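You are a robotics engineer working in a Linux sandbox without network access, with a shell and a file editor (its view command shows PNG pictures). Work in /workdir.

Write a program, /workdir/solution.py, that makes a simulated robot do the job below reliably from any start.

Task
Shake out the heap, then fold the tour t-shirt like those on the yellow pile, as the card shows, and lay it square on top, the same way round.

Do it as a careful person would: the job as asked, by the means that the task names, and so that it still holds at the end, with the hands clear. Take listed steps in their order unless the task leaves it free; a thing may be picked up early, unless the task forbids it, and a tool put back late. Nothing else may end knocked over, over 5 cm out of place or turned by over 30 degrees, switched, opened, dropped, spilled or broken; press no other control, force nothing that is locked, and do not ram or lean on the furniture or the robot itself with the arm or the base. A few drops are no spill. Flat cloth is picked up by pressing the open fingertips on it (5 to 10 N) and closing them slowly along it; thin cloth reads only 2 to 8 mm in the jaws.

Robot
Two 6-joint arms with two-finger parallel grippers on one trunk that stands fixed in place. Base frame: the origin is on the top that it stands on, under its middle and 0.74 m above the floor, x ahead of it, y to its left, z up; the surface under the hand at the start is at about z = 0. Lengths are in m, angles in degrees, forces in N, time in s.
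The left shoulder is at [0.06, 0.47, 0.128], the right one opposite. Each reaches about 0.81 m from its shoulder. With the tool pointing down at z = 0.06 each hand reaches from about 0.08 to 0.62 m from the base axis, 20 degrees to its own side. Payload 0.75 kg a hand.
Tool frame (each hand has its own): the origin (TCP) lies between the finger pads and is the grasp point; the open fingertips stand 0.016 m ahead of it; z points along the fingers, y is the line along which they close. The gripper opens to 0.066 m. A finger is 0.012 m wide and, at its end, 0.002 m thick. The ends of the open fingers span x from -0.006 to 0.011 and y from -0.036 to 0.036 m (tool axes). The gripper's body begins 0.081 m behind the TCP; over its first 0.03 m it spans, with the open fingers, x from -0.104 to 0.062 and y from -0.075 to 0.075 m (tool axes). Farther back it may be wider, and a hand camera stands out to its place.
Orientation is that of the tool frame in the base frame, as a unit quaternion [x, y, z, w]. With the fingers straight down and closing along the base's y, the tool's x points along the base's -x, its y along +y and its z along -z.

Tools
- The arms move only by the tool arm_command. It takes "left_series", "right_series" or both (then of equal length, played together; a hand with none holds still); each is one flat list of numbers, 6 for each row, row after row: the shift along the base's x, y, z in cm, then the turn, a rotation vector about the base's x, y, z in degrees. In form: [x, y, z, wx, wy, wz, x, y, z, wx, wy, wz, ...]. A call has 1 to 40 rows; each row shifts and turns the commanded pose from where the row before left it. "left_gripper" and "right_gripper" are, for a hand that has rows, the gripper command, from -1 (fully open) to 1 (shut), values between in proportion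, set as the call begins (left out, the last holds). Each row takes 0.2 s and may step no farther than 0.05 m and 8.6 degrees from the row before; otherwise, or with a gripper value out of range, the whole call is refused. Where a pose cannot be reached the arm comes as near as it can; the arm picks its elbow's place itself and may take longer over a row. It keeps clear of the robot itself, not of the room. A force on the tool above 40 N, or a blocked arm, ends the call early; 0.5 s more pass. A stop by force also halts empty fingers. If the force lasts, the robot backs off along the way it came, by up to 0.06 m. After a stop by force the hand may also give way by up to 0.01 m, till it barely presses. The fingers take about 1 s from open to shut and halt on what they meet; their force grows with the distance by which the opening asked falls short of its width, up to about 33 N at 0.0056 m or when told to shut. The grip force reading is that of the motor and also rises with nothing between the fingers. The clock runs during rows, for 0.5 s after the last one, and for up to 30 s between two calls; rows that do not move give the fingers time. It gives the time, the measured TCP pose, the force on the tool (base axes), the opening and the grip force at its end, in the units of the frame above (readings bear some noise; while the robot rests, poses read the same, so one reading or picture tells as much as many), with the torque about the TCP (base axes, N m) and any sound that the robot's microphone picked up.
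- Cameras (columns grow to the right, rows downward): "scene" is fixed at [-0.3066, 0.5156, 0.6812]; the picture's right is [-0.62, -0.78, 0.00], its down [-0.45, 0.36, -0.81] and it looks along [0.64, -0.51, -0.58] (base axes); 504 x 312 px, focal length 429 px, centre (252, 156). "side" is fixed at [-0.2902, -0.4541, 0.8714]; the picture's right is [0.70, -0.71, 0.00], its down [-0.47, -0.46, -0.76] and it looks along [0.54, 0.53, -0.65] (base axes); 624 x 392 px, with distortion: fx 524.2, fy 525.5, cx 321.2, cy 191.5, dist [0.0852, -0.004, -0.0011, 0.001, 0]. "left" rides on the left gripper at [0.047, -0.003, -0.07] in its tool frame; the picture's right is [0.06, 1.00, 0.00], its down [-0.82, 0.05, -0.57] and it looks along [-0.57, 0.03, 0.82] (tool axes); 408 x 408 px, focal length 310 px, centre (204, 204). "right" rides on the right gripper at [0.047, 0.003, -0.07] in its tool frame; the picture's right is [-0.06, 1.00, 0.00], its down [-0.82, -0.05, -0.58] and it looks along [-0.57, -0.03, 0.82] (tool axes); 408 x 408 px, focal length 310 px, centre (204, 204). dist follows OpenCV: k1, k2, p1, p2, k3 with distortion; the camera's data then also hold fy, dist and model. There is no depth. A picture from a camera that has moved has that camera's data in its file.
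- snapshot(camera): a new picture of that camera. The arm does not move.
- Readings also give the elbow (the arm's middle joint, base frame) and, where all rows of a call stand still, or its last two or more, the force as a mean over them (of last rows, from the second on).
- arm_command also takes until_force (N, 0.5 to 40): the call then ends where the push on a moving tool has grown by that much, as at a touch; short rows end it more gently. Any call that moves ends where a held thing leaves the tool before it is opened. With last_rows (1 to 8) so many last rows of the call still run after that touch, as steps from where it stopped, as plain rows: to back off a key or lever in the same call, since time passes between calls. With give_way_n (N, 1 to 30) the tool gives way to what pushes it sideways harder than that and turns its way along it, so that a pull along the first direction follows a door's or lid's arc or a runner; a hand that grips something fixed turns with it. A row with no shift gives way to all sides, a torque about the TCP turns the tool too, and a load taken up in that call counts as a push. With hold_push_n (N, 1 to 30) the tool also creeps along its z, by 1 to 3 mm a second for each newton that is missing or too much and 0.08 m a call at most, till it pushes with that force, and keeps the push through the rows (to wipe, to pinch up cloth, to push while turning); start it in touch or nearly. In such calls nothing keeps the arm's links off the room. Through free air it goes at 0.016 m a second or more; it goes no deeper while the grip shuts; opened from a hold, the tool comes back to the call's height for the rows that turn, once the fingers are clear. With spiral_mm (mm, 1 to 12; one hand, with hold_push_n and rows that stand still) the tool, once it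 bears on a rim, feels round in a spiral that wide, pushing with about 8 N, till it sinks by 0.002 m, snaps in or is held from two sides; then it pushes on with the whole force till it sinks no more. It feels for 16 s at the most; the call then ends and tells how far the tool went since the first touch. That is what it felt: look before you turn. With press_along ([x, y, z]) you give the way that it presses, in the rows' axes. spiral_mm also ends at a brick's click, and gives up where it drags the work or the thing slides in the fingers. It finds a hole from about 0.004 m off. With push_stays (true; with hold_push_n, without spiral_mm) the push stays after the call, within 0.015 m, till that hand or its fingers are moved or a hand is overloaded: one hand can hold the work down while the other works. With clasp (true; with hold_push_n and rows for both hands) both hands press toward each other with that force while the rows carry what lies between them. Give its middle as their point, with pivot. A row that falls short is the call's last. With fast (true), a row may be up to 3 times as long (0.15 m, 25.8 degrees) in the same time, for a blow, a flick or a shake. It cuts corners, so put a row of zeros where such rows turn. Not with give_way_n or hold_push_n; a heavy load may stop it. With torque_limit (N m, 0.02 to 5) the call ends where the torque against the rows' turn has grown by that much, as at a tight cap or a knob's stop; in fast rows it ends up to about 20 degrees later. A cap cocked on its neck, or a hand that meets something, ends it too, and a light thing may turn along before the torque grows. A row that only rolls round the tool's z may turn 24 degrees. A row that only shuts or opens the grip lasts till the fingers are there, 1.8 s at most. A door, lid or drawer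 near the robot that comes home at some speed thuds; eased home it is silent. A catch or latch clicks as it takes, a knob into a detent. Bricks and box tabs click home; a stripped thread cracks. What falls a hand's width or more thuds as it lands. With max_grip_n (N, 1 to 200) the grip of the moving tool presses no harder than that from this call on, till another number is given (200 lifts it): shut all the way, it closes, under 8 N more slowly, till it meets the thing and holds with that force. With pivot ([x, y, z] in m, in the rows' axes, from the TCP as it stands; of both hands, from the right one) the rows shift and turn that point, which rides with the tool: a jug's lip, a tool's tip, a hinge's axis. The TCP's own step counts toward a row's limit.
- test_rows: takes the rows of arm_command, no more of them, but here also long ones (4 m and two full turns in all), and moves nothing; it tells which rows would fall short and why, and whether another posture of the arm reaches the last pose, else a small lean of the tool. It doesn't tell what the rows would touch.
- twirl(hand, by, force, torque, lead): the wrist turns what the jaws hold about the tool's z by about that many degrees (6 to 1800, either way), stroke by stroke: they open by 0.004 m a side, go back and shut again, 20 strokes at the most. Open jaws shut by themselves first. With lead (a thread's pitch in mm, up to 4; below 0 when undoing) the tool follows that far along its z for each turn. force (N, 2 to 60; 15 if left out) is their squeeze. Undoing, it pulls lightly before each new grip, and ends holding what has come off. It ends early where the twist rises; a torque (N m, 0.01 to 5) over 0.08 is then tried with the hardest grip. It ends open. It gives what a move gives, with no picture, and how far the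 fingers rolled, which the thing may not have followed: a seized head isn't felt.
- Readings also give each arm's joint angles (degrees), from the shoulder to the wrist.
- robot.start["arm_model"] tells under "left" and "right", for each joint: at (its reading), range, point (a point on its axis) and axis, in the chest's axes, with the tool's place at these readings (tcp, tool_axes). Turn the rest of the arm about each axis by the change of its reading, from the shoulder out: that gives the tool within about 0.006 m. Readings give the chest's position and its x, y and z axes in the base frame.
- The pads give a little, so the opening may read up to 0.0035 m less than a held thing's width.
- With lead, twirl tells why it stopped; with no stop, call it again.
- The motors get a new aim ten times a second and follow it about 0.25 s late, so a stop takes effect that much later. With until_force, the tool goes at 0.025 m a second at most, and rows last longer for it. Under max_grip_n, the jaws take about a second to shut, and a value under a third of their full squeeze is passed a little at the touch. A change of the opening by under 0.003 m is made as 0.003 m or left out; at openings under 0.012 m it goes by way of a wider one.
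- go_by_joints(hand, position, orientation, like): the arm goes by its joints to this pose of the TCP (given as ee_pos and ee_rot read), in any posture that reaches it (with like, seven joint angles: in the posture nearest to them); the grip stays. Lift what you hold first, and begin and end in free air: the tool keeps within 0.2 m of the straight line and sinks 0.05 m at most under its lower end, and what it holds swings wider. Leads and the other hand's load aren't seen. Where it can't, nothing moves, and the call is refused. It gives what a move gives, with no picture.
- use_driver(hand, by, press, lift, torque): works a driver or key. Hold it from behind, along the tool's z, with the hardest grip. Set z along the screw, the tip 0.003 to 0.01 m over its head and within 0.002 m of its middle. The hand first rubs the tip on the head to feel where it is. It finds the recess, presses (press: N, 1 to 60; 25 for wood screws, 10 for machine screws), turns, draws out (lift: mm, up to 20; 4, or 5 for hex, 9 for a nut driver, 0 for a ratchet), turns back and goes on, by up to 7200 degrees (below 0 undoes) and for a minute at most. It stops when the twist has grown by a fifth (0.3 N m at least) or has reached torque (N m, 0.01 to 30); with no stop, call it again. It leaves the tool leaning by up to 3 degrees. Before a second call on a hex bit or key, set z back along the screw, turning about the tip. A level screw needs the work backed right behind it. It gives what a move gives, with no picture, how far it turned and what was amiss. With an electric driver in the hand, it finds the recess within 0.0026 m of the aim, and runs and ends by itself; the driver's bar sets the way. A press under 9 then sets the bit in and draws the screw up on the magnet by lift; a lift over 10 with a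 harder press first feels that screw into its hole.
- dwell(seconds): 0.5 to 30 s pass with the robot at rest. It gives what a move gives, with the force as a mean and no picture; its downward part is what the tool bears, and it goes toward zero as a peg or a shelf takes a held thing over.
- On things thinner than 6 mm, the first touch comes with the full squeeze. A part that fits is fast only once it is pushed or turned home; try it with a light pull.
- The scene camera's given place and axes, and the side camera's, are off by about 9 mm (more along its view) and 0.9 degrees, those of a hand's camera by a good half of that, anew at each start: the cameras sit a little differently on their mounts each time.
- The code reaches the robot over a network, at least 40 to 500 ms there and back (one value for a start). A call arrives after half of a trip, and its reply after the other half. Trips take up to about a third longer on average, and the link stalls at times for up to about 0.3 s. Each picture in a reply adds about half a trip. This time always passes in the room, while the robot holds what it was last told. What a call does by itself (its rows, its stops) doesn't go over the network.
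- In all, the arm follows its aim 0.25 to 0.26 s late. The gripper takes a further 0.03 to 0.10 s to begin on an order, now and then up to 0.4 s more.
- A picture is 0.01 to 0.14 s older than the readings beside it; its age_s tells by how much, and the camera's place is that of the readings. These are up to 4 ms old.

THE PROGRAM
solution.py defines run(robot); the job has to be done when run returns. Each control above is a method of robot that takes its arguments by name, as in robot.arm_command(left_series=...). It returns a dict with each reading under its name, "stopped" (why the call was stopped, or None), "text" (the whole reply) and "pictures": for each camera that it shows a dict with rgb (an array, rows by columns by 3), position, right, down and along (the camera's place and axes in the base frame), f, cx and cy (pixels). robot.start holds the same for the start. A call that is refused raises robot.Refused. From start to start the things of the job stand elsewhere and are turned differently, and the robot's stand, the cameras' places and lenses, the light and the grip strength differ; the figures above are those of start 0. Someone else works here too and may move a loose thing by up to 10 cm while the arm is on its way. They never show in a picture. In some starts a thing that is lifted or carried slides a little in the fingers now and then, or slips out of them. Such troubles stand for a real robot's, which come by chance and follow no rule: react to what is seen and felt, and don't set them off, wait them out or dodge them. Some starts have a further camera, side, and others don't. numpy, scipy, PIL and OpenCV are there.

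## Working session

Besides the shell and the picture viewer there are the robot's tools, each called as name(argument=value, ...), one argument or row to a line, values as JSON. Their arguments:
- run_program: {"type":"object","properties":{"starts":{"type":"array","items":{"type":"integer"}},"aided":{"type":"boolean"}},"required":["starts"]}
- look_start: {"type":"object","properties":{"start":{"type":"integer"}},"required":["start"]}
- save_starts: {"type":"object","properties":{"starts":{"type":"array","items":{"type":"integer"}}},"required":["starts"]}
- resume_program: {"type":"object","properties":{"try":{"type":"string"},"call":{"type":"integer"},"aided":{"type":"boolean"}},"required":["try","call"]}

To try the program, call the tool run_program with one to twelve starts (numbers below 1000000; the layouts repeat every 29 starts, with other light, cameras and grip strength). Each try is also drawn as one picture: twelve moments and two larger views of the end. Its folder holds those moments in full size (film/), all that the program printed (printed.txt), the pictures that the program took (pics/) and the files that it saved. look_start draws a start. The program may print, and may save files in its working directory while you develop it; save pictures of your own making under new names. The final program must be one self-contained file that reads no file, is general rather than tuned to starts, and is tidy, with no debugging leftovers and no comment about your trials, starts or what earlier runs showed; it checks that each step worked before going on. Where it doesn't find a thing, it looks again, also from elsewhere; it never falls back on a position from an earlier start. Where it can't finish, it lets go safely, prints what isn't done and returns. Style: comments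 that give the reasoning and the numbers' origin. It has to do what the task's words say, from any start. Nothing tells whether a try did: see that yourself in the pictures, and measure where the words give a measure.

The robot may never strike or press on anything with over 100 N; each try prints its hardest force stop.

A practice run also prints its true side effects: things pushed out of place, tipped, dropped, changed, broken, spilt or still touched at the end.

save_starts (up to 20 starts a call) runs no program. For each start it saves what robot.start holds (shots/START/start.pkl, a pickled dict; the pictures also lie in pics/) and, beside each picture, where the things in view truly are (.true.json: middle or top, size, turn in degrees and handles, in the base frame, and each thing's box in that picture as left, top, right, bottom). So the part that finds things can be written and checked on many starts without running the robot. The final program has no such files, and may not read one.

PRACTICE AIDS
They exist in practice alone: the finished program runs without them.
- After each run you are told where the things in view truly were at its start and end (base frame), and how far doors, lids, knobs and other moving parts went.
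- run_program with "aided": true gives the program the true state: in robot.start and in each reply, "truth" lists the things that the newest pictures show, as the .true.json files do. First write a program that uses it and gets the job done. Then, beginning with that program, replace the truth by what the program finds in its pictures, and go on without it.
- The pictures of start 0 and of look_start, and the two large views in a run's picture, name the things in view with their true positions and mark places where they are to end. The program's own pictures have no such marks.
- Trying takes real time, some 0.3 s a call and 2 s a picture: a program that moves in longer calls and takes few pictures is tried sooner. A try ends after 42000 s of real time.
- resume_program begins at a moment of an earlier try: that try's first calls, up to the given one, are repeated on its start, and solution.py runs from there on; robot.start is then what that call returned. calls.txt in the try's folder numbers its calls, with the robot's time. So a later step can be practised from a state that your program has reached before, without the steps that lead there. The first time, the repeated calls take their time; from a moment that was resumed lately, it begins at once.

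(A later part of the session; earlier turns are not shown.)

```bash
cd /workdir; cat src/60_hands.py src/70_job.py
```

```text
# ---------------------------------------------------------------- pinching

PRESS = 0.003       # aiming this far under the table makes the soft joints press with 5 to 10 N
RELEASE = 0.03      # wider open, low fingers would drag the cloth apart
CORNER_GRIP, CORNER_OPENING = 0.024, 0.034


class Spot:
    """A pinch: one fingertip lands on the cloth at inner, the other one the opening farther outward.

    The closing line may be skewed from that heading by the angles given, at a cost. The outer
    fingertip comes down to the height, and the inner one stays higher by the cloth's thickness.
    """

    def __init__(self, inner, outward, opening, skews, height=0.0, thickness=0.0):
        self.inner, self.outward, self.opening = np.asarray(inner, float), outward, opening
        self.skews, self.height, self.thickness = skews, height, thickness
        self.unroll = 0.0      # by how much the wrist will have to roll back afterwards

    def choices(self, room, hand):
        """Poses for the pinch with their cost, best first.

        Both fingertips have to bear, so the tool is free to lean about its closing line only.
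        """
        found = []
        for skew in self.skews:
            middle = at(self.inner + toward(self.outward + skew) * self.opening / 2, self.height)
            tilt = turn(at(toward(self.outward + skew + 90), 0) * np.degrees(self.thickness / self.opening))
            for flip in (-90, 90):
                upright = tilt @ rz(self.outward + skew + flip) @ DOWN
                for lean in range(-42, 43, 6):
                    pose = touching(hand, middle, turn(upright[:, 1] * lean) @ upright, self.opening)
                    reached = abs(pose[5]) < 166 and beyond(hand, pose) == 0 and not cramped(hand, pose)
                    if reached and room.gap({hand: pose}) > room.MARGIN:
                        later = abs(pose[5] + skew - self.unroll)
                        winding = 0.05 * (abs(pose[5]) + later) + max(later - 160, 0)
                        found.append((abs(skew) + lean**2 / 30 + winding, pose))
        return sorted(found, key=lambda f: f[0])


def edge_spot(point, outward, grip, thickness, height=0.0):
    """A pinch across a straight edge, which lifts all its plies as a small flap and leaves no lasting crease.

    One fingertip lands by grip inside the edge, the other one clear of it.
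    """
    return Spot(point - toward(outward) * grip, outward, min(grip + 0.01, FULL_OPENING), range(-50, 51, 10),
                height, thickness)


def corner_spot(tip, pointing, line=None):
    """A pinch across the edge at a corner; at best square to the line to the other hand, if that is given."""
    outward = pointing if line is None else pointing + wrap(2 * (line + 90 - pointing)) / 2
    skews = [s for s in range(-165, 166, 15) if abs(outward + s - pointing) <= 75]
    return Spot(tip - CORNER_GRIP * toward(pointing), outward, CORNER_OPENING, skews)


def bound_for(spots, ends):
    """Tell the spots of both hands where they will be carried to."""
    turned = wrap(heading(ends["left"] - ends["right"]) - heading(spots["left"].inner - spots["right"].inner))
    for hand, spot in spots.items():
        spot.unroll = turned - bearing(hand, ends[hand]) + bearing(hand, spot.inner)
    return spots


def pinch_poses(room, spots):
    """The best poses for one hand's spot or both hands' spots, or None if there are none."""
    options = [[(cost, h, pose, room.balls(h, pose)) for cost, pose in s.choices(room, h)] for h, s in spots.items()]
    for choice in sorted(itertools.product(*options), key=lambda c: sum(option[0] for option in c)):
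        if room.between(*(option[3] for option in choice)) > room.MARGIN:
            return {hand: pose for _, hand, pose, _ in choice}
    return None


def backward_lean(hand, point, way, most):
    """The lean that points the fingers as far back from a heading as the arm reaches; leaning across it helps."""
    local = rz(bearing(hand, point))[:2, :2]
    across = toward(way + 90) * np.sign(toward(way + 90) @ local[:, 0])
    leans = [side * across - back * toward(way) for back in range(most, -46, -5) for side in (0, ACROSS / 2, ACROSS)]
    return next((lean for lean in leans if beyond(hand, place(point + TIP * UP, *(lean @ local)), 3) == 0), leans[-1])


ACROSS = 30


class Hands:
    """Pinching cloth, carrying it and letting it go."""

    def __init__(self, arms):
        self.arms = arms
        self.pinched, self.held = {}, {}      # the poses and the fingertips' places at the last pinch

    def pinch(self, spots):
        """Press the open fingertips on the cloth and shut them; a hand with no spot keeps out of the way."""
        arms = self.arms
        poses = pinch_poses(arms.room, spots)
        if poses is None:
            raise Trouble("the cloth is out of reach")
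        move, above = arms.move(), raised(poses, 0.09)
        if len(poses) == 2 and length(poses["left"][:2] - poses["right"][:2]) < 0.27:
            # A rolling wrist trails the rest of its arm, so the hands finish rolling well apart.
            move.to({h: p + np.r_[0.05 * unit(p[:2] - above[OTHER[h]][:2]), 0.03, 0, 0, 0] for h, p in above.items()})
            move.wait(2 * ROW).to(above, rows=2)
        else:
            move.to({**{h: PARK[h] for h in HANDS if not arms.holds(h)}, **above})
        move.straight(raised(poses, 0.012), 2).straight(raised(poses, 0.001 - PRESS), 1).wait(ROW)
        if move.run({h: s.opening for h, s in spots.items()}):
            raise Missed("a hand met something on its way to the cloth")
        # The fingers need 0.3 s to begin and shut at their full opening a second; meanwhile they sink on.
        seconds = 0.3 + max(s.opening for s in spots.values()) / FULL_OPENING
        arms.move().straight(raised(poses, -PRESS - 0.0005), round(seconds / ROW)).run({h: 0 for h in spots})
        self.pinched = dict(arms.pose)
        self.held = {h: (p[:3] + TIP * axes_of(h, p)[:, 2])[:2] for h, p in self.pinched.items()}
        if not all(map(arms.holds, spots)):
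            raise Missed("a pinch came up empty")

    def check(self, *hands):
        if self.arms.reply["stopped"] or not all(map(self.arms.holds, hands)):
            raise Trouble(self.arms.reply["stopped"] or "the cloth has slipped out")

    def skew(self, hand, line):
        """By how much the closing line at the pinch was off square to a heading."""
        return wrap(2 * (heading(axes_of(hand, self.pinched[hand])[:, 1]) - line - 90)) / 2

    def carrying(self, hand, xy, z, turned=0.0, lean=(0.0, 0.0)):
        """The pose with the fingertips at xy and z, turned by so much since the pinch.

        lean is the way in which the fingers point, seen from above, times their angle from upright.
        """
        first = self.pinched[hand]
        roll = np.clip(first[5] + bearing(hand, xy) - bearing(hand, first) - turned, -165, 165)
        pose = eased(hand, place(at(xy, z + TIP), *(lean @ rz(bearing(hand, xy))[:2, :2]), roll))
        pose[:3] += TIP * (-UP - axes_of(hand, pose)[:, 2])
        return pose

    def pair(self, centre, way, span, z, tilt=0.0, leans=(0.0, 0.0), squared=1.0):
        """Poses for both hands, the left one lying toward way from the right one and higher by tilt.

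        The share squared of the pinches' skew is rolled out, so that the jaws lie flat on hanging cloth.
        """
        line, half = heading(self.held["left"] - self.held["right"]), np.sqrt(span**2 - tilt**2) * toward(way) / 2
        return {h: self.carrying(h, centre + k * half, z + k * tilt / 2,
                                 wrap(way - line) - squared * self.skew(h, line), lean)
                for h, k, lean in zip(HANDS, (1, -1), np.broadcast_to(leans, (2, 2)))}

    def let_go(self, hands=HANDS, sweep=None):
        """Open a little and draw the fingers back off the cloth; a sweep before that unrolls the flap they held."""
        arms = self.arms
        low = [h for h in hands if arms.pose[h][2] < 0.14 or arms.opening[h] == 0]
        if low:
            move = arms.move().wait(ROW)
            if sweep is not None:
                move.wait(ROW).by(sweep, low, rows=2)
            move.to({h: move.last[h][:3] - 0.05 * axes_of(h, arms.pose[h])[:, 2] for h in low}, rows=2)
            move.by(UP * 0.07, low, rows=1).run({h: max(arms.opening[h], RELEASE) for h in low})
# --------------------------------------------------------------------- job

# Poses from which the two hand cameras together see all of the table between pile, card and edge.
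LOOK = {"left": place((0.37, 0.31, 0.49), 38, -9, -162), "right": place((0.18, -0.04, 0.48), 48, 24, 148)}
LEFT_LOOK = place((0.22, 0.26, 0.55), 46, -18, -153)      # the most that the left one sees alone
PARK = {"left": place((0.35, 0.42, 0.3), roll=-90), "right": place((0.28, -0.33, 0.3), roll=90)}
# Views of the table with much lean and roll between them, which the calibration needs.
SURVEY = {"left": [place((0.3, 0.3, 0.25), -20), place((0.33, 0.1, 0.22), -10), place((0.33, 0.1, 0.22), roll=-80),
                   place((0.2, 0.2, 0.42), 30, 0, -165), place((0.45, 0.44, 0.42), 35, 0, -165), LOOK["left"]],
          "right": [place((0.3, -0.35, 0.25), -20), place((0.3, -0.2, 0.22), -10), place((0.3, -0.2, 0.22), roll=80),
                    place((0.33, -0.17, 0.42), 30, 0, 165), place((0.1, -0.22, 0.42), 30, 0, 165), LOOK["right"]]}


class OutOfSight(Trouble):
    """No cloth lies on the table beside the pile."""


class Job:
    """The robot's arms, eyes and hands, and what they have found on the table."""

    def __init__(self, robot):
        self.arms = Arms(robot)
        self.eyes, self.hands = Eyes(self.arms), Hands(self.arms)
        self.table = None
        self.last_look = None, []       # the arms' reply at the last look, and its pictures

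    def seconds(self):
        return self.arms.reply["time_s"]

    def survey(self):
        """Calibrate, and find the pile, the card and the free table."""
        pictures = []
        for poses in zip(*SURVEY.values()):
            self.arms.move().to(dict(zip(HANDS, poses))).run()
            pictures += self.eyes.snap(*HANDS)
        fixed = self.eyes.snap(*self.eyes.fixed)
        self.fit = self.arms.calibration.fit(pictures + fixed)
        self.arms.update_poses()
        self.eyes.learn_wood(pictures + fixed)
        top = self.eyes.top(pictures)
        # The pile covers more of the table than the heap does, and shows its print.
        places = [GRID[mask].mean(axis=0) for mask in patches(top.yellow) if area(mask) > 0.015]
        self.table = Table(self.find_pile(places), top)
        self.arms.room = self.table.room

    def find_pile(self, places):
        """Look at each place from two sides, and from two more if need be."""
        for xy in places:
            pictures = []
            for picture in self.views_of(xy):
                pictures.append(picture)
                try:
                    pile = Pile(self.eyes, pictures)
                except Trouble:
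                    continue
                if 0.8 * SHIRT_LENGTH < 2 * pile.length < 1.2 * SHIRT_LENGTH:
                    return pile
        raise Trouble("the pile is not found")

    def check_pile(self):
        """Whether the pile's own print shows; if that has moved, the pile is measured again."""
        old = self.table.pile
        pictures, label = self.print_near(old.lie.origin)
        if label is None or abs(label[2] - old.height) > 0.008:
            return False
        if length(label - old.label) > 0.01:
            pile = Pile(self.eyes, pictures)
            # Where the shirt touches the pile they look like one, and only the print's shift is known.
            if max(abs(pile.width - old.width), abs(pile.length - old.length)) > 0.01:
                pile.width, pile.length = old.width, old.length
                pile.lie = Lie(old.lie.origin + (label - old.label)[:2], old.lie.way)
            self.table = Table(pile, self.table.top)
            self.arms.room = self.table.room
        return True

    def troubled(self, trouble):
        pass

    def print_near(self, xy):
        """Pictures of a place, and the middle of the print that they show there, or None."""
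        pictures = []
        for picture in self.views_of(xy):
            pictures.append(picture)
            label = Pile.find_label(self.eyes, pictures)
            if label is not None:
                break
        return pictures, label

    def shirt_in(self, pictures, z=0.003):
        top = self.eyes.top(pictures, z)
        found = patches(top.yellow & ~self.table.pile.mask(0.015))
        if not found or area(found[0]) < 0.002:
            raise OutOfSight("the shirt is not in sight")
        return Patch(found[0], top)

    def look(self, z=0.003):
        """Let go and look from above at the shirt, whose edges lie at about the height z."""
        if self.last_look[0] is not self.arms.reply:
            self.hands.let_go()
            self.arms.move().to(LOOK).run({h: FULL_OPENING for h in HANDS})
            self.last_look = self.arms.reply, self.eyes.snap(*HANDS)
        return self.shirt_in(self.last_look[1], z)

    def look_past_right_hand(self):
        """Let go with the left hand only, and look at the shirt with its camera."""
        self.hands.let_go(["left"])
        self.arms.move().to({"left": LEFT_LOOK}).run({"left": FULL_OPENING})
        return self.shirt_in(self.eyes.snap("left", *self.eyes.fixed))

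    def views_of(self, xy):
        """Pictures of a place on the pile by the right hand's camera, from one side after the other."""
        self.hands.let_go()
        for shift in ((0.08, 0.02), (-0.06, 0.0), (0.02, 0.08), (0.06, -0.06)):
            pose = viewing("right", at(xy + shift, 0.38), at(xy, 0.04), 160)
            self.arms.move().to({"left": PARK["left"], "right": pose}).run({"right": FULL_OPENING})
            yield self.eyes.snap("right")[0]
```

```bash
cd /workdir; cat src/72_spread.py src/74_fold.py
```

```text
# --------------------------------------------------------------- spreading

# Of each side of the shirt, the right hand takes the hem corner and the left hand the sleeve tip.
CORNER = {"right": HEM, "left": SLEEVE}
OUTWARD = {"right": toward(-45), "left": toward(13)}
# Laying down by two hands, row by row: the share of the way that is made, and the height as a share
# of the hanging length. The hands come straight down till the cloth's lower end lies on the table,
# and then go forward about as fast as they sink, so that it is neither dragged nor piled up.
LAYING = np.array([[0, 1.16], [0, 1.065], [0, 0.97], [0, 0.87], [0, 0.775], [0.083, 0.715], [0.167, 0.655],
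                   [0.25, 0.59], [0.333, 0.53], [0.417, 0.47], [0.5, 0.41], [0.583, 0.355], [0.667, 0.305],
                   [0.75, 0.25], [0.833, 0.195], [0.917, 0.145], [1, 0.09], [1, 0.025]])
DIAGONAL = length(SLEEVE + HEM * (1, -1))       # from a sleeve's tip to the opposite hem corner: no line is longer
TRAIL_VIEW = viewing("right", np.array([0.32, -0.14, 0.28]), np.array([0.33, 0.03, 0]), -35)


class Spread:
    """What is seen of the shirt: how its flat part lies, and how well its corners show."""

    def __init__(self, patch, guess=None):
        self.patch = patch
        self.lie = SHIRT.refined(guess, patch) if guess else SHIRT.fitted(patch, range(0, 360, 4))
        self.misses = SHIRT.misses(self.lie, patch)[0]
        self.matched = SHIRT.matched(self.lie, patch)
        # A heap comes to 0.4 at most by this count, a shirt that lies half open to 0.55 at least.
        self.recognised = SHIRT.likeness(self.lie, patch) + 2.5 * area(patch.mask) > 0.5
        inked = ~patch.top.yellow & patch.mask & (length(GRID - self.lie.place(PRINT)) < 0.07)
        self.face_up = area(inked) > 0.002      # the disc covers 0.005 square metres
        self.tips, self.showing = {}, {}
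        for key in itertools.product(HANDS, (1, -1)):
            self.tips[key], self.showing[key] = self.corner(*key)

    def corner(self, hand, side):
        """The tip that stands for a corner, and from 0 to 1 how near its place and how square it is."""
        due = self.lie.place(CORNER[hand] * (side, 1))
        tip = self.patch.tip_toward(self.lie.axes @ (OUTWARD[hand] * (side, 1)), due, 0.09)
        if tip is None:
            return due, 0.0
        return tip, np.exp(-(length(tip - due) / 0.06)**2) * self.patch.squareness(tip)

    def miss_near(self, uv, within):
        """How far the cloth's edge is from the pattern's, on average round a place of the pattern."""
        return self.misses[length(SHIRT.points - uv) < within].mean()

    def flat(self):
        """Collar and hem lie straight, as they will show or be pinched; the corners can still be drawn out."""
        return (area(self.patch.mask) > 0.9 * cv2.contourArea(SHIRT.corners.astype(np.float32))
                and self.miss_near((0, SHIRT_LENGTH), 0.13) < 0.009 and self.miss_near((0, 0), 0.1) < 0.014
                and min(self.showing.values()) > 0.35)

    def spot(self, hand, side, line=None):
        tip = self.tips[hand, side]
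        return corner_spot(tip, self.patch.outward_at(tip), line)


class Spreader:
    """Gets the shirt from a heap to lying flat and face down.

    Whatever a hanging cloth is held by, a corner hangs lowest. So one hand finds the ends of a
    diagonal; laid down by these the shirt shows a whole side, and laid down by that it is flat.
    """

    def __init__(self, job):
        self.job, self.arms, self.hands = job, job.arms, job.hands
        self.laid = []      # where the hands were when they last laid the shirt down
        self.progress = []      # how much of the outline matched, step by step, since the last diagonal
        self.turned = False

    def free_x(self, y, gap):
        """How far ahead a thing may be at y if it is to keep this gap from the card."""
        xs = np.arange(0.36, 0.62, 0.005)
        blocked = sample(self.job.table.space, np.c_[xs, np.full(len(xs), y)]) < 0
        return (xs[blocked.argmax()] if blocked.any() else xs[-1]) - gap

    def trail(self, hanging):
        """Hang the shirt from the left hand, shake it and lay it toward +y; returns a spot at its loose end."""
        first = np.array([min(0.33, self.free_x(0, 0.16)), -0.05])
        way = np.array([0.03, hanging + 0.06])      # longer than the cloth, which draws it straight
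        roll = np.clip(self.arms.pose["left"][5], -120, 0)
        move = self.arms.move().by(UP * 0.07, ["left"], CALM)
        move.to({"left": place(at(first, 0.605), 40, 0, roll), "right": PARK["right"]})
        for _ in range(2):
            move.by(-UP * 0.13, ["left"], rows=1).by(UP * 0.13, ["left"], rows=1)
        move.wait(2 * ROW).to({"left": place(at(first + 0.08 * way, hanging - 0.03), 30, 0, roll)})
        move.to({"left": place(at(first + 0.5 * way, hanging / 2), 0, 0, roll)})
        move.to({"left": at(first + 0.87 * way, 0.07), "right": TRAIL_VIEW})
        move.to({"left": at(first + way, 0.035)}, CALM).run()
        self.hands.check("left")
        self.laid = [self.arms.pose["left"][:2]]
        cloth = self.job.shirt_in(self.job.eyes.snap("right"))
        tip = cloth.farthest_from(self.laid[0])
        return corner_spot(tip, cloth.outward_at(tip))

    def shake_out(self, height):
        """Take the heap in the middle with wide open fingers; held there, it hangs some 0.4 m long."""
        middle = self.job.look().centre
        self.hands.pinch({"left": Spot(middle - (FULL_OPENING / 2, 0), 0, FULL_OPENING, range(-30, 31, 15), height)})
        return self.trail(0.42)

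    def take_back(self):
        """Lift a badly laid shirt off the pile by the part that lies nearest to the left arm."""
        pile = self.job.table.pile
        spots = [Spot(pile.lie.place((u, v)), pile.lie.way, 0.05, range(-90, 91, 15), pile.height + PRESS)
                 for u in (-0.05, 0, 0.05) for v in (0.04, 0, -0.04)]
        self.hands.let_go()
        for spot in sorted(spots, key=lambda s: length(s.inner - SHOULDER["left"][:2])):
            if spot.choices(self.arms.room, "left"):
                self.hands.pinch({"left": spot})
                self.arms.move().by(UP * 0.35, ["left"], CALM).run()
                return self.trail(0.45)
        raise Trouble("the shirt on the pile is out of reach")

    def stretch(self, spot):
        """Go from one lowest corner to the next till the trail is a diagonal, and lay the shirt down by its ends."""
        for tries_left in (2, 1, 0):
            self.hands.let_go()
            self.hands.pinch({"left": spot})
            spot = self.trail(DIAGONAL - CORNER_GRIP)
            # Hems and cuffs curl, which takes some 3 cm off a trail.
            whole = length(spot.inner - self.laid[0]) > DIAGONAL - 2 * CORNER_GRIP - 0.036
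            if (whole or not tries_left) and spot.choices(self.arms.room, "right"):
                self.hands.pinch({"right": spot})
                return self.lay_by_diagonal()

    def hang(self, span, depth, squared):
        """Hang the shirt, depth long, from both hands and shake it."""
        hands = self.hands
        high, line = np.array([0.32, 0.11 if squared else 0.15]), hands.held["left"] - hands.held["right"]
        move = self.arms.move().by(UP * 0.07, speed=CALM)
        move.to(hands.pair((high + hands.held["right"] + line / 2) / 2, 88 + wrap(heading(line) - 88) / 3,
                           min(span, length(line)), 0.6 * depth, squared=squared))
        move.to(hands.pair(high, 88, span, 1.14 * depth, squared=squared))
        for _ in range(2):
            move.by(-UP * 0.1, rows=1).by(UP * 0.1, rows=1)
        move.wait(3 * ROW).run()
        hands.check(*HANDS)

    def lay(self, span, depth, first, last, squared):
        """Lay the hanging shirt down; first and last are the middle between the hands and their line's heading."""
        move = self.arms.move()
        for k, (made, height) in enumerate(LAYING):
            turned = min(made * (2.5 - 1.5 * made), 1)      # the line is straight before much cloth is down
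            x, y, way = np.add(first, np.subtract(last, first) * (made, made, turned))
            # A sleeve sticks out farther than a hem corner, so the left hand is the higher one.
            tilt = 0.07 * min(height, 1) * squared
            move.to(self.hands.pair(np.array([x, y]), way, span, height * depth, tilt, squared=squared),
                    rows=1 if k else 5)
        move.run()
        self.hands.check(*HANDS)
        self.laid = [self.arms.pose[h][:2] for h in HANDS]

    def lay_by_diagonal(self):
        """Laid down from a diagonal, the shirt shows the sleeve that is on the side of the held hem corner."""
        held = self.hands.held
        span = min(length(held["left"] - held["right"]) + 0.015, DIAGONAL - 2 * CORNER_GRIP)
        last = np.array([min(0.42, self.free_x(-0.05, 0.085)), -0.05]) + span / 2 * toward(82)
        self.hang(span, 0.33, 0)
        self.lay(span, 0.33, (0.16, 0.14, 78), (*last, 82), 0)
        self.progress = []
        # If it is the right hand that has the hem corner, it keeps it, and the left takes that sleeve.
        seen = Spread(self.job.look_past_right_hand())
        for side in (1, -1):
            spot = self.side_spots(seen, side)["left"]
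            near = length(seen.lie.place(HEM * (side, 1)) - self.arms.pose["right"][:2]) < 0.14
            if seen.recognised and near and seen.showing["left", side] > 0.2 and spot.choices(self.arms.room, "left"):
                self.progress.append(seen.matched)
                self.hands.pinch({"left": spot})
                return self.lay_by_side()
        self.laid = self.laid[:1]       # else it has a sleeve, and that is the tip to go on from

    def side_ends(self):
        """Where the fingertips are when the shirt has been laid out by its far side."""
        return {h: self.job.table.layout.place(CORNER[h] - CORNER_GRIP * OUTWARD[h]) for h in HANDS}

    def side_spots(self, seen, side):
        line = heading(seen.tips["left", side] - seen.tips["right", side])
        return bound_for({h: seen.spot(h, side, line) for h in HANDS}, self.side_ends())

    def lay_by_side(self):
        ends, held = self.side_ends(), self.hands.held
        line, depth = ends["left"] - ends["right"], SLEEVE[0] + HEM[0]
        span = min(length(held["left"] - held["right"]) + 0.02, length(line) + 0.006)
        self.hang(span, depth, 1)
        self.lay(span, depth, (0.04, 0.12, 104), (*(ends["right"] + line / 2), heading(line)), 1)
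        self.hands.let_go(sweep=at(0.03 * toward(-15), 0))

    def by_a_side(self, seen):
        """Lay the shirt out again by the side whose corners show best, if one does."""
        gains = [seen.matched - m for m in self.progress]
        if len(gains) > 3 and gains[-4] < 0.1:
            return False
        # The side that is held ends as side 1, so the shirt turns over when it is held by side -1.
        # That is wanted when the print is up, and worth a try when the last step gained nothing.
        stuck = bool(gains) and abs(gains[-1]) < 0.12 and not self.turned
        wanted = -1 if seen.face_up or stuck else 1
        worth = {s: seen.showing["right", s] * np.sqrt(seen.showing["left", s]) for s in (1, -1)}
        for side in sorted(worth, key=lambda s: -worth[s] * ((3 if stuck else 1.7) if s == wanted else 1)):
            spots = self.side_spots(seen, side)
            if worth[side] > 0.3 and pinch_poses(self.arms.room, spots):
                self.progress.append(seen.matched)
                self.turned = side < 0
                self.hands.pinch(spots)
                self.lay_by_side()
                return True
        return False

    def by_a_sleeve(self, seen):
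        """From a sleeve's tip, the opposite hem corner hangs lowest."""
        for side in sorted((1, -1), key=lambda s: -seen.showing["left", s]):
            spot = seen.spot("left", side)
            if seen.showing["left", side] > 0.5 and spot.choices(self.arms.room, "left"):
                self.stretch(spot)
                return True
        return False

    def by_a_tip(self, patch):
        """What lies farthest from where the shirt was last held is a corner."""
        held = np.linspace(self.laid[0], self.laid[-1], 20)
        for tip in patch.edge[np.argsort(-cKDTree(held).query(patch.edge)[0])][::10]:
            spot = corner_spot(tip, patch.outward_at(tip))
            if spot.choices(self.arms.room, "left"):
                return self.stretch(spot)
        raise Trouble("the shirt is out of reach")

    def done(self, seen):
        return seen.flat() and not seen.face_up and abs(wrap(seen.lie.way - self.job.table.layout.way)) < 15

    def step(self, seen):
        """One step toward flat, by the shortest way that what is seen allows."""
        if not self.laid:
            # The heap is some 7 cm high; each pinch that misses it goes deeper.
            self.stretch(retried(self.shake_out, (0.05, 0.03, 0.012)))
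        elif not (seen.recognised and (self.by_a_side(seen) or self.by_a_sleeve(seen))):
            self.by_a_tip(seen.patch)
# ----------------------------------------------------------------- folding

TAPER = 0.020       # each side is folded in this much more at the hem, where a narrow flap would spring back
SIDE_LOOP = {"right": -0.005, "left": 0.01}   # cloth that a fold's rounding takes up
STRIP_EDGE, BUNDLE_EDGE = 0.005, 0.01       # the heights at which the folded edges are seen
FOLD_LEAN = 45      # fingers that point back lay the cloth that they hold down forward
HEM_SHORT = 0.008   # the hem is to end this far below the collar, so that it can't show
HEM_GRIP = 0.032
COLLAR_Y = 0.11     # the right hand can pinch the bundle upright up to here
DRAG_HEIGHT, DRAG_LOSS = 0.2, 0.074     # dragged from so high, the sagging strip spans so much less than its length
SLACK = 0.0
HEM_SIDES, HEM_THICK, HEM_END, HEM_SWEEP = (-1, 1), 0.002, 0.03, (0.03, 0.0)


class Folder:
    """Folds the flat shirt as the card shows: the sides with the sleeves in, then the hem to the collar."""

    def __init__(self, job):
        self.job, self.arms, self.hands = job, job.arms, job.hands
        self.half = job.table.pile.width / 2

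    def half_at(self, v):
        """Half the width that the strip is to have so far from the hem."""
        return self.half - TAPER * (1 - v / 0.455)

    def fold_side(self, guess, side):
        """Take hem corner and sleeve tip, draw them out, and carry them in an arc to their mirror images in the fold."""
        hands, seen = self.hands, Spread(self.job.look(), guess)
        lie = seen.lie
        if min(seen.showing[h, side] for h in HANDS) < 0.2:
            raise Trouble("a corner of the shirt does not show")
        hands.pinch({h: seen.spot(h, side, lie.way) for h in HANDS})
        first, ways, normal = {}, {}, unit((0.455, -TAPER))
        for hand in HANDS:
            # The tip that is seen lies 5 mm inside the pattern's, as the cloth's corners are rounded.
            due = CORNER[hand] - 0.005 * OUTWARD[hand]
            first[hand] = hands.held[hand] + lie.place(due * (side, 1)) - seen.tips[hand, side]
            inner = due - CORNER_GRIP * OUTWARD[hand]
            mirrored = inner - normal * (2 * (inner - (self.half_at(0), 0)) @ normal - SIDE_LOOP[hand])
            ways[hand] = lie.place(mirrored * (side, 1)) - first[hand]
        move = self.arms.move()
        for angle in np.linspace(0, np.pi, 10):
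            # A half circle would be 0.5 of the way high; a lower arc leaves slack, so the body is not dragged.
            made = (1 - np.cos(angle)) / 2
            move.to({h: hands.carrying(h, first[h] + made * way, 0.012 + 0.004 * made + 0.36 * length(way) * np.sin(angle),
                                       -2 * made * hands.skew(h, lie.way), -unit(way) * FOLD_LEAN * made)
                     for h, way in ways.items()}, rows=1 if angle else 2)
        move.run()
        hands.check(*HANDS)
        return lie

    def fold_sides(self, lie):
        """The near side goes first: drawing it out takes up what slack the laying has left."""
        near = retried(lambda _: self.fold_side(lie, -1))
        seen = Spread(self.job.look(), near)
        u, v = seen.lie.local(seen.patch.points).T
        if any(abs(np.min(u[abs(v - at_v) < 0.04], initial=0) + self.half_at(at_v)) > 0.04 for at_v in (0.1, 0.25, 0.4)):
            raise Trouble("the first side is not folded along its line")
        return retried(lambda _: self.fold_side(seen.lie, 1))

    def strip(self, way):
        """The shirt with both sides in; its upper half will show, and its lower half has to fit under that."""
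        strip = Oblong(self.job.look(STRIP_EDGE), way)
        spare = 2 * self.half - strip.widths
        if abs(strip.length - SHIRT_LENGTH) > 0.025 or abs(spare[5:].min()) > 0.016 + SLACK or spare.min() < -0.016 - SLACK or spare[5:].max() > 0.04 + SLACK:
            raise Trouble("the sides are not folded to the pile's width")
        return strip

    def collar_goal(self, lie):
        """Where along the strip the collar is to be drawn: toward the right arm, as far as the pile allows."""
        table = self.job.table
        v = SHIRT_LENGTH - (lie.place((0, SHIRT_LENGTH))[1] - COLLAR_Y) / lie.axes[1, 1]
        across = np.linspace(-self.half, self.half, 9)
        while v < SHIRT_LENGTH / 2 and sample(table.space, lie.place(
                np.c_[across, np.full(9, v - table.pile.length - 0.012)])).min() < 0:
            v += 0.005
        return v

    def collar_found(self, strip, guess):
        """The middle of the strip's collar end after it has been dragged, as the fixed cameras see it."""
        edge = strip.lie.local(strip.patch.edge) - (0, strip.length)
        end = Outline(edge[edge[:, 1] > -0.08][::2], (strip.patch.normals @ strip.lie.axes)[edge[:, 1] > -0.08][::2])
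        patch = self.job.shirt_in(self.job.eyes.snap(*self.job.eyes.fixed), STRIP_EDGE + 0.002)
        found = end.refined(guess, patch)
        return found.origin if end.agreement(found, patch).mean() > 0.2 else guess.origin

    def fold_hem(self, way):
        """Draw the strip back by its hem till the right hand can reach the collar, then fold it in half."""
        hands, strip = self.hands, self.strip(way)
        lie, across = strip.lie, strip.widths[0] / 2 - 0.026
        spots = {h: edge_spot(lie.place((side * across, strip.ends_at(side * across)[0])), lie.way + 180, HEM_GRIP, HEM_THICK)
                 for h, side in zip(HANDS, HEM_SIDES)}
        hands.pinch(spots)

        def pair(v, z, leans=(0.0, 0.0)):
            return hands.pair(lie.place((0, v)), lie.way - 90 * HEM_SIDES[0], 2 * across, z, leans=leans)

        top = self.collar_goal(lie)
        back = top - (strip.length - HEM_GRIP) + DRAG_LOSS
        move = self.arms.move().to(pair(0.01, 0.06), CALM).to(pair(0.3 * back, 0.85 * DRAG_HEIGHT), CALM)
        move.to(pair(back, DRAG_HEIGHT), CALM).run()
        hands.check(*HANDS)
        # The dragged strip lies along the line from the hands to the collar, where v begins from now on.
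        collar = self.collar_found(strip, Lie(lie.place((0, top)), lie.way))
        lie = Lie(collar, heading(collar - lie.place((0, back))))
        fold, last = -strip.length / 2, -HEM_SHORT - HEM_GRIP
        leans = np.array([backward_lean(h, at(lie.place((side * across, last)), HEM_END), lie.way, FOLD_LEAN)
                          for h, side in zip(HANDS, HEM_SIDES)])
        move = self.arms.move().to(pair(fold, 0.185), CALM)
        for angle in np.linspace(0, np.pi / 2, 8)[1:]:
            # The powers flatten the quarter circle, which leaves slack, so the fold is not dragged.
            move.to(pair(fold + (last - fold) * np.sin(angle)**1.3, HEM_END + (0.185 - HEM_END) * np.cos(angle)**1.3,
                         leans * np.sin(angle)), rows=1)
        move.run()
        hands.check(*HANDS)
        hands.let_go(sweep=at(HEM_SWEEP[0] * lie.axes[:, 1], HEM_SWEEP[1]) if HEM_SWEEP else None)
        return lie.way
```

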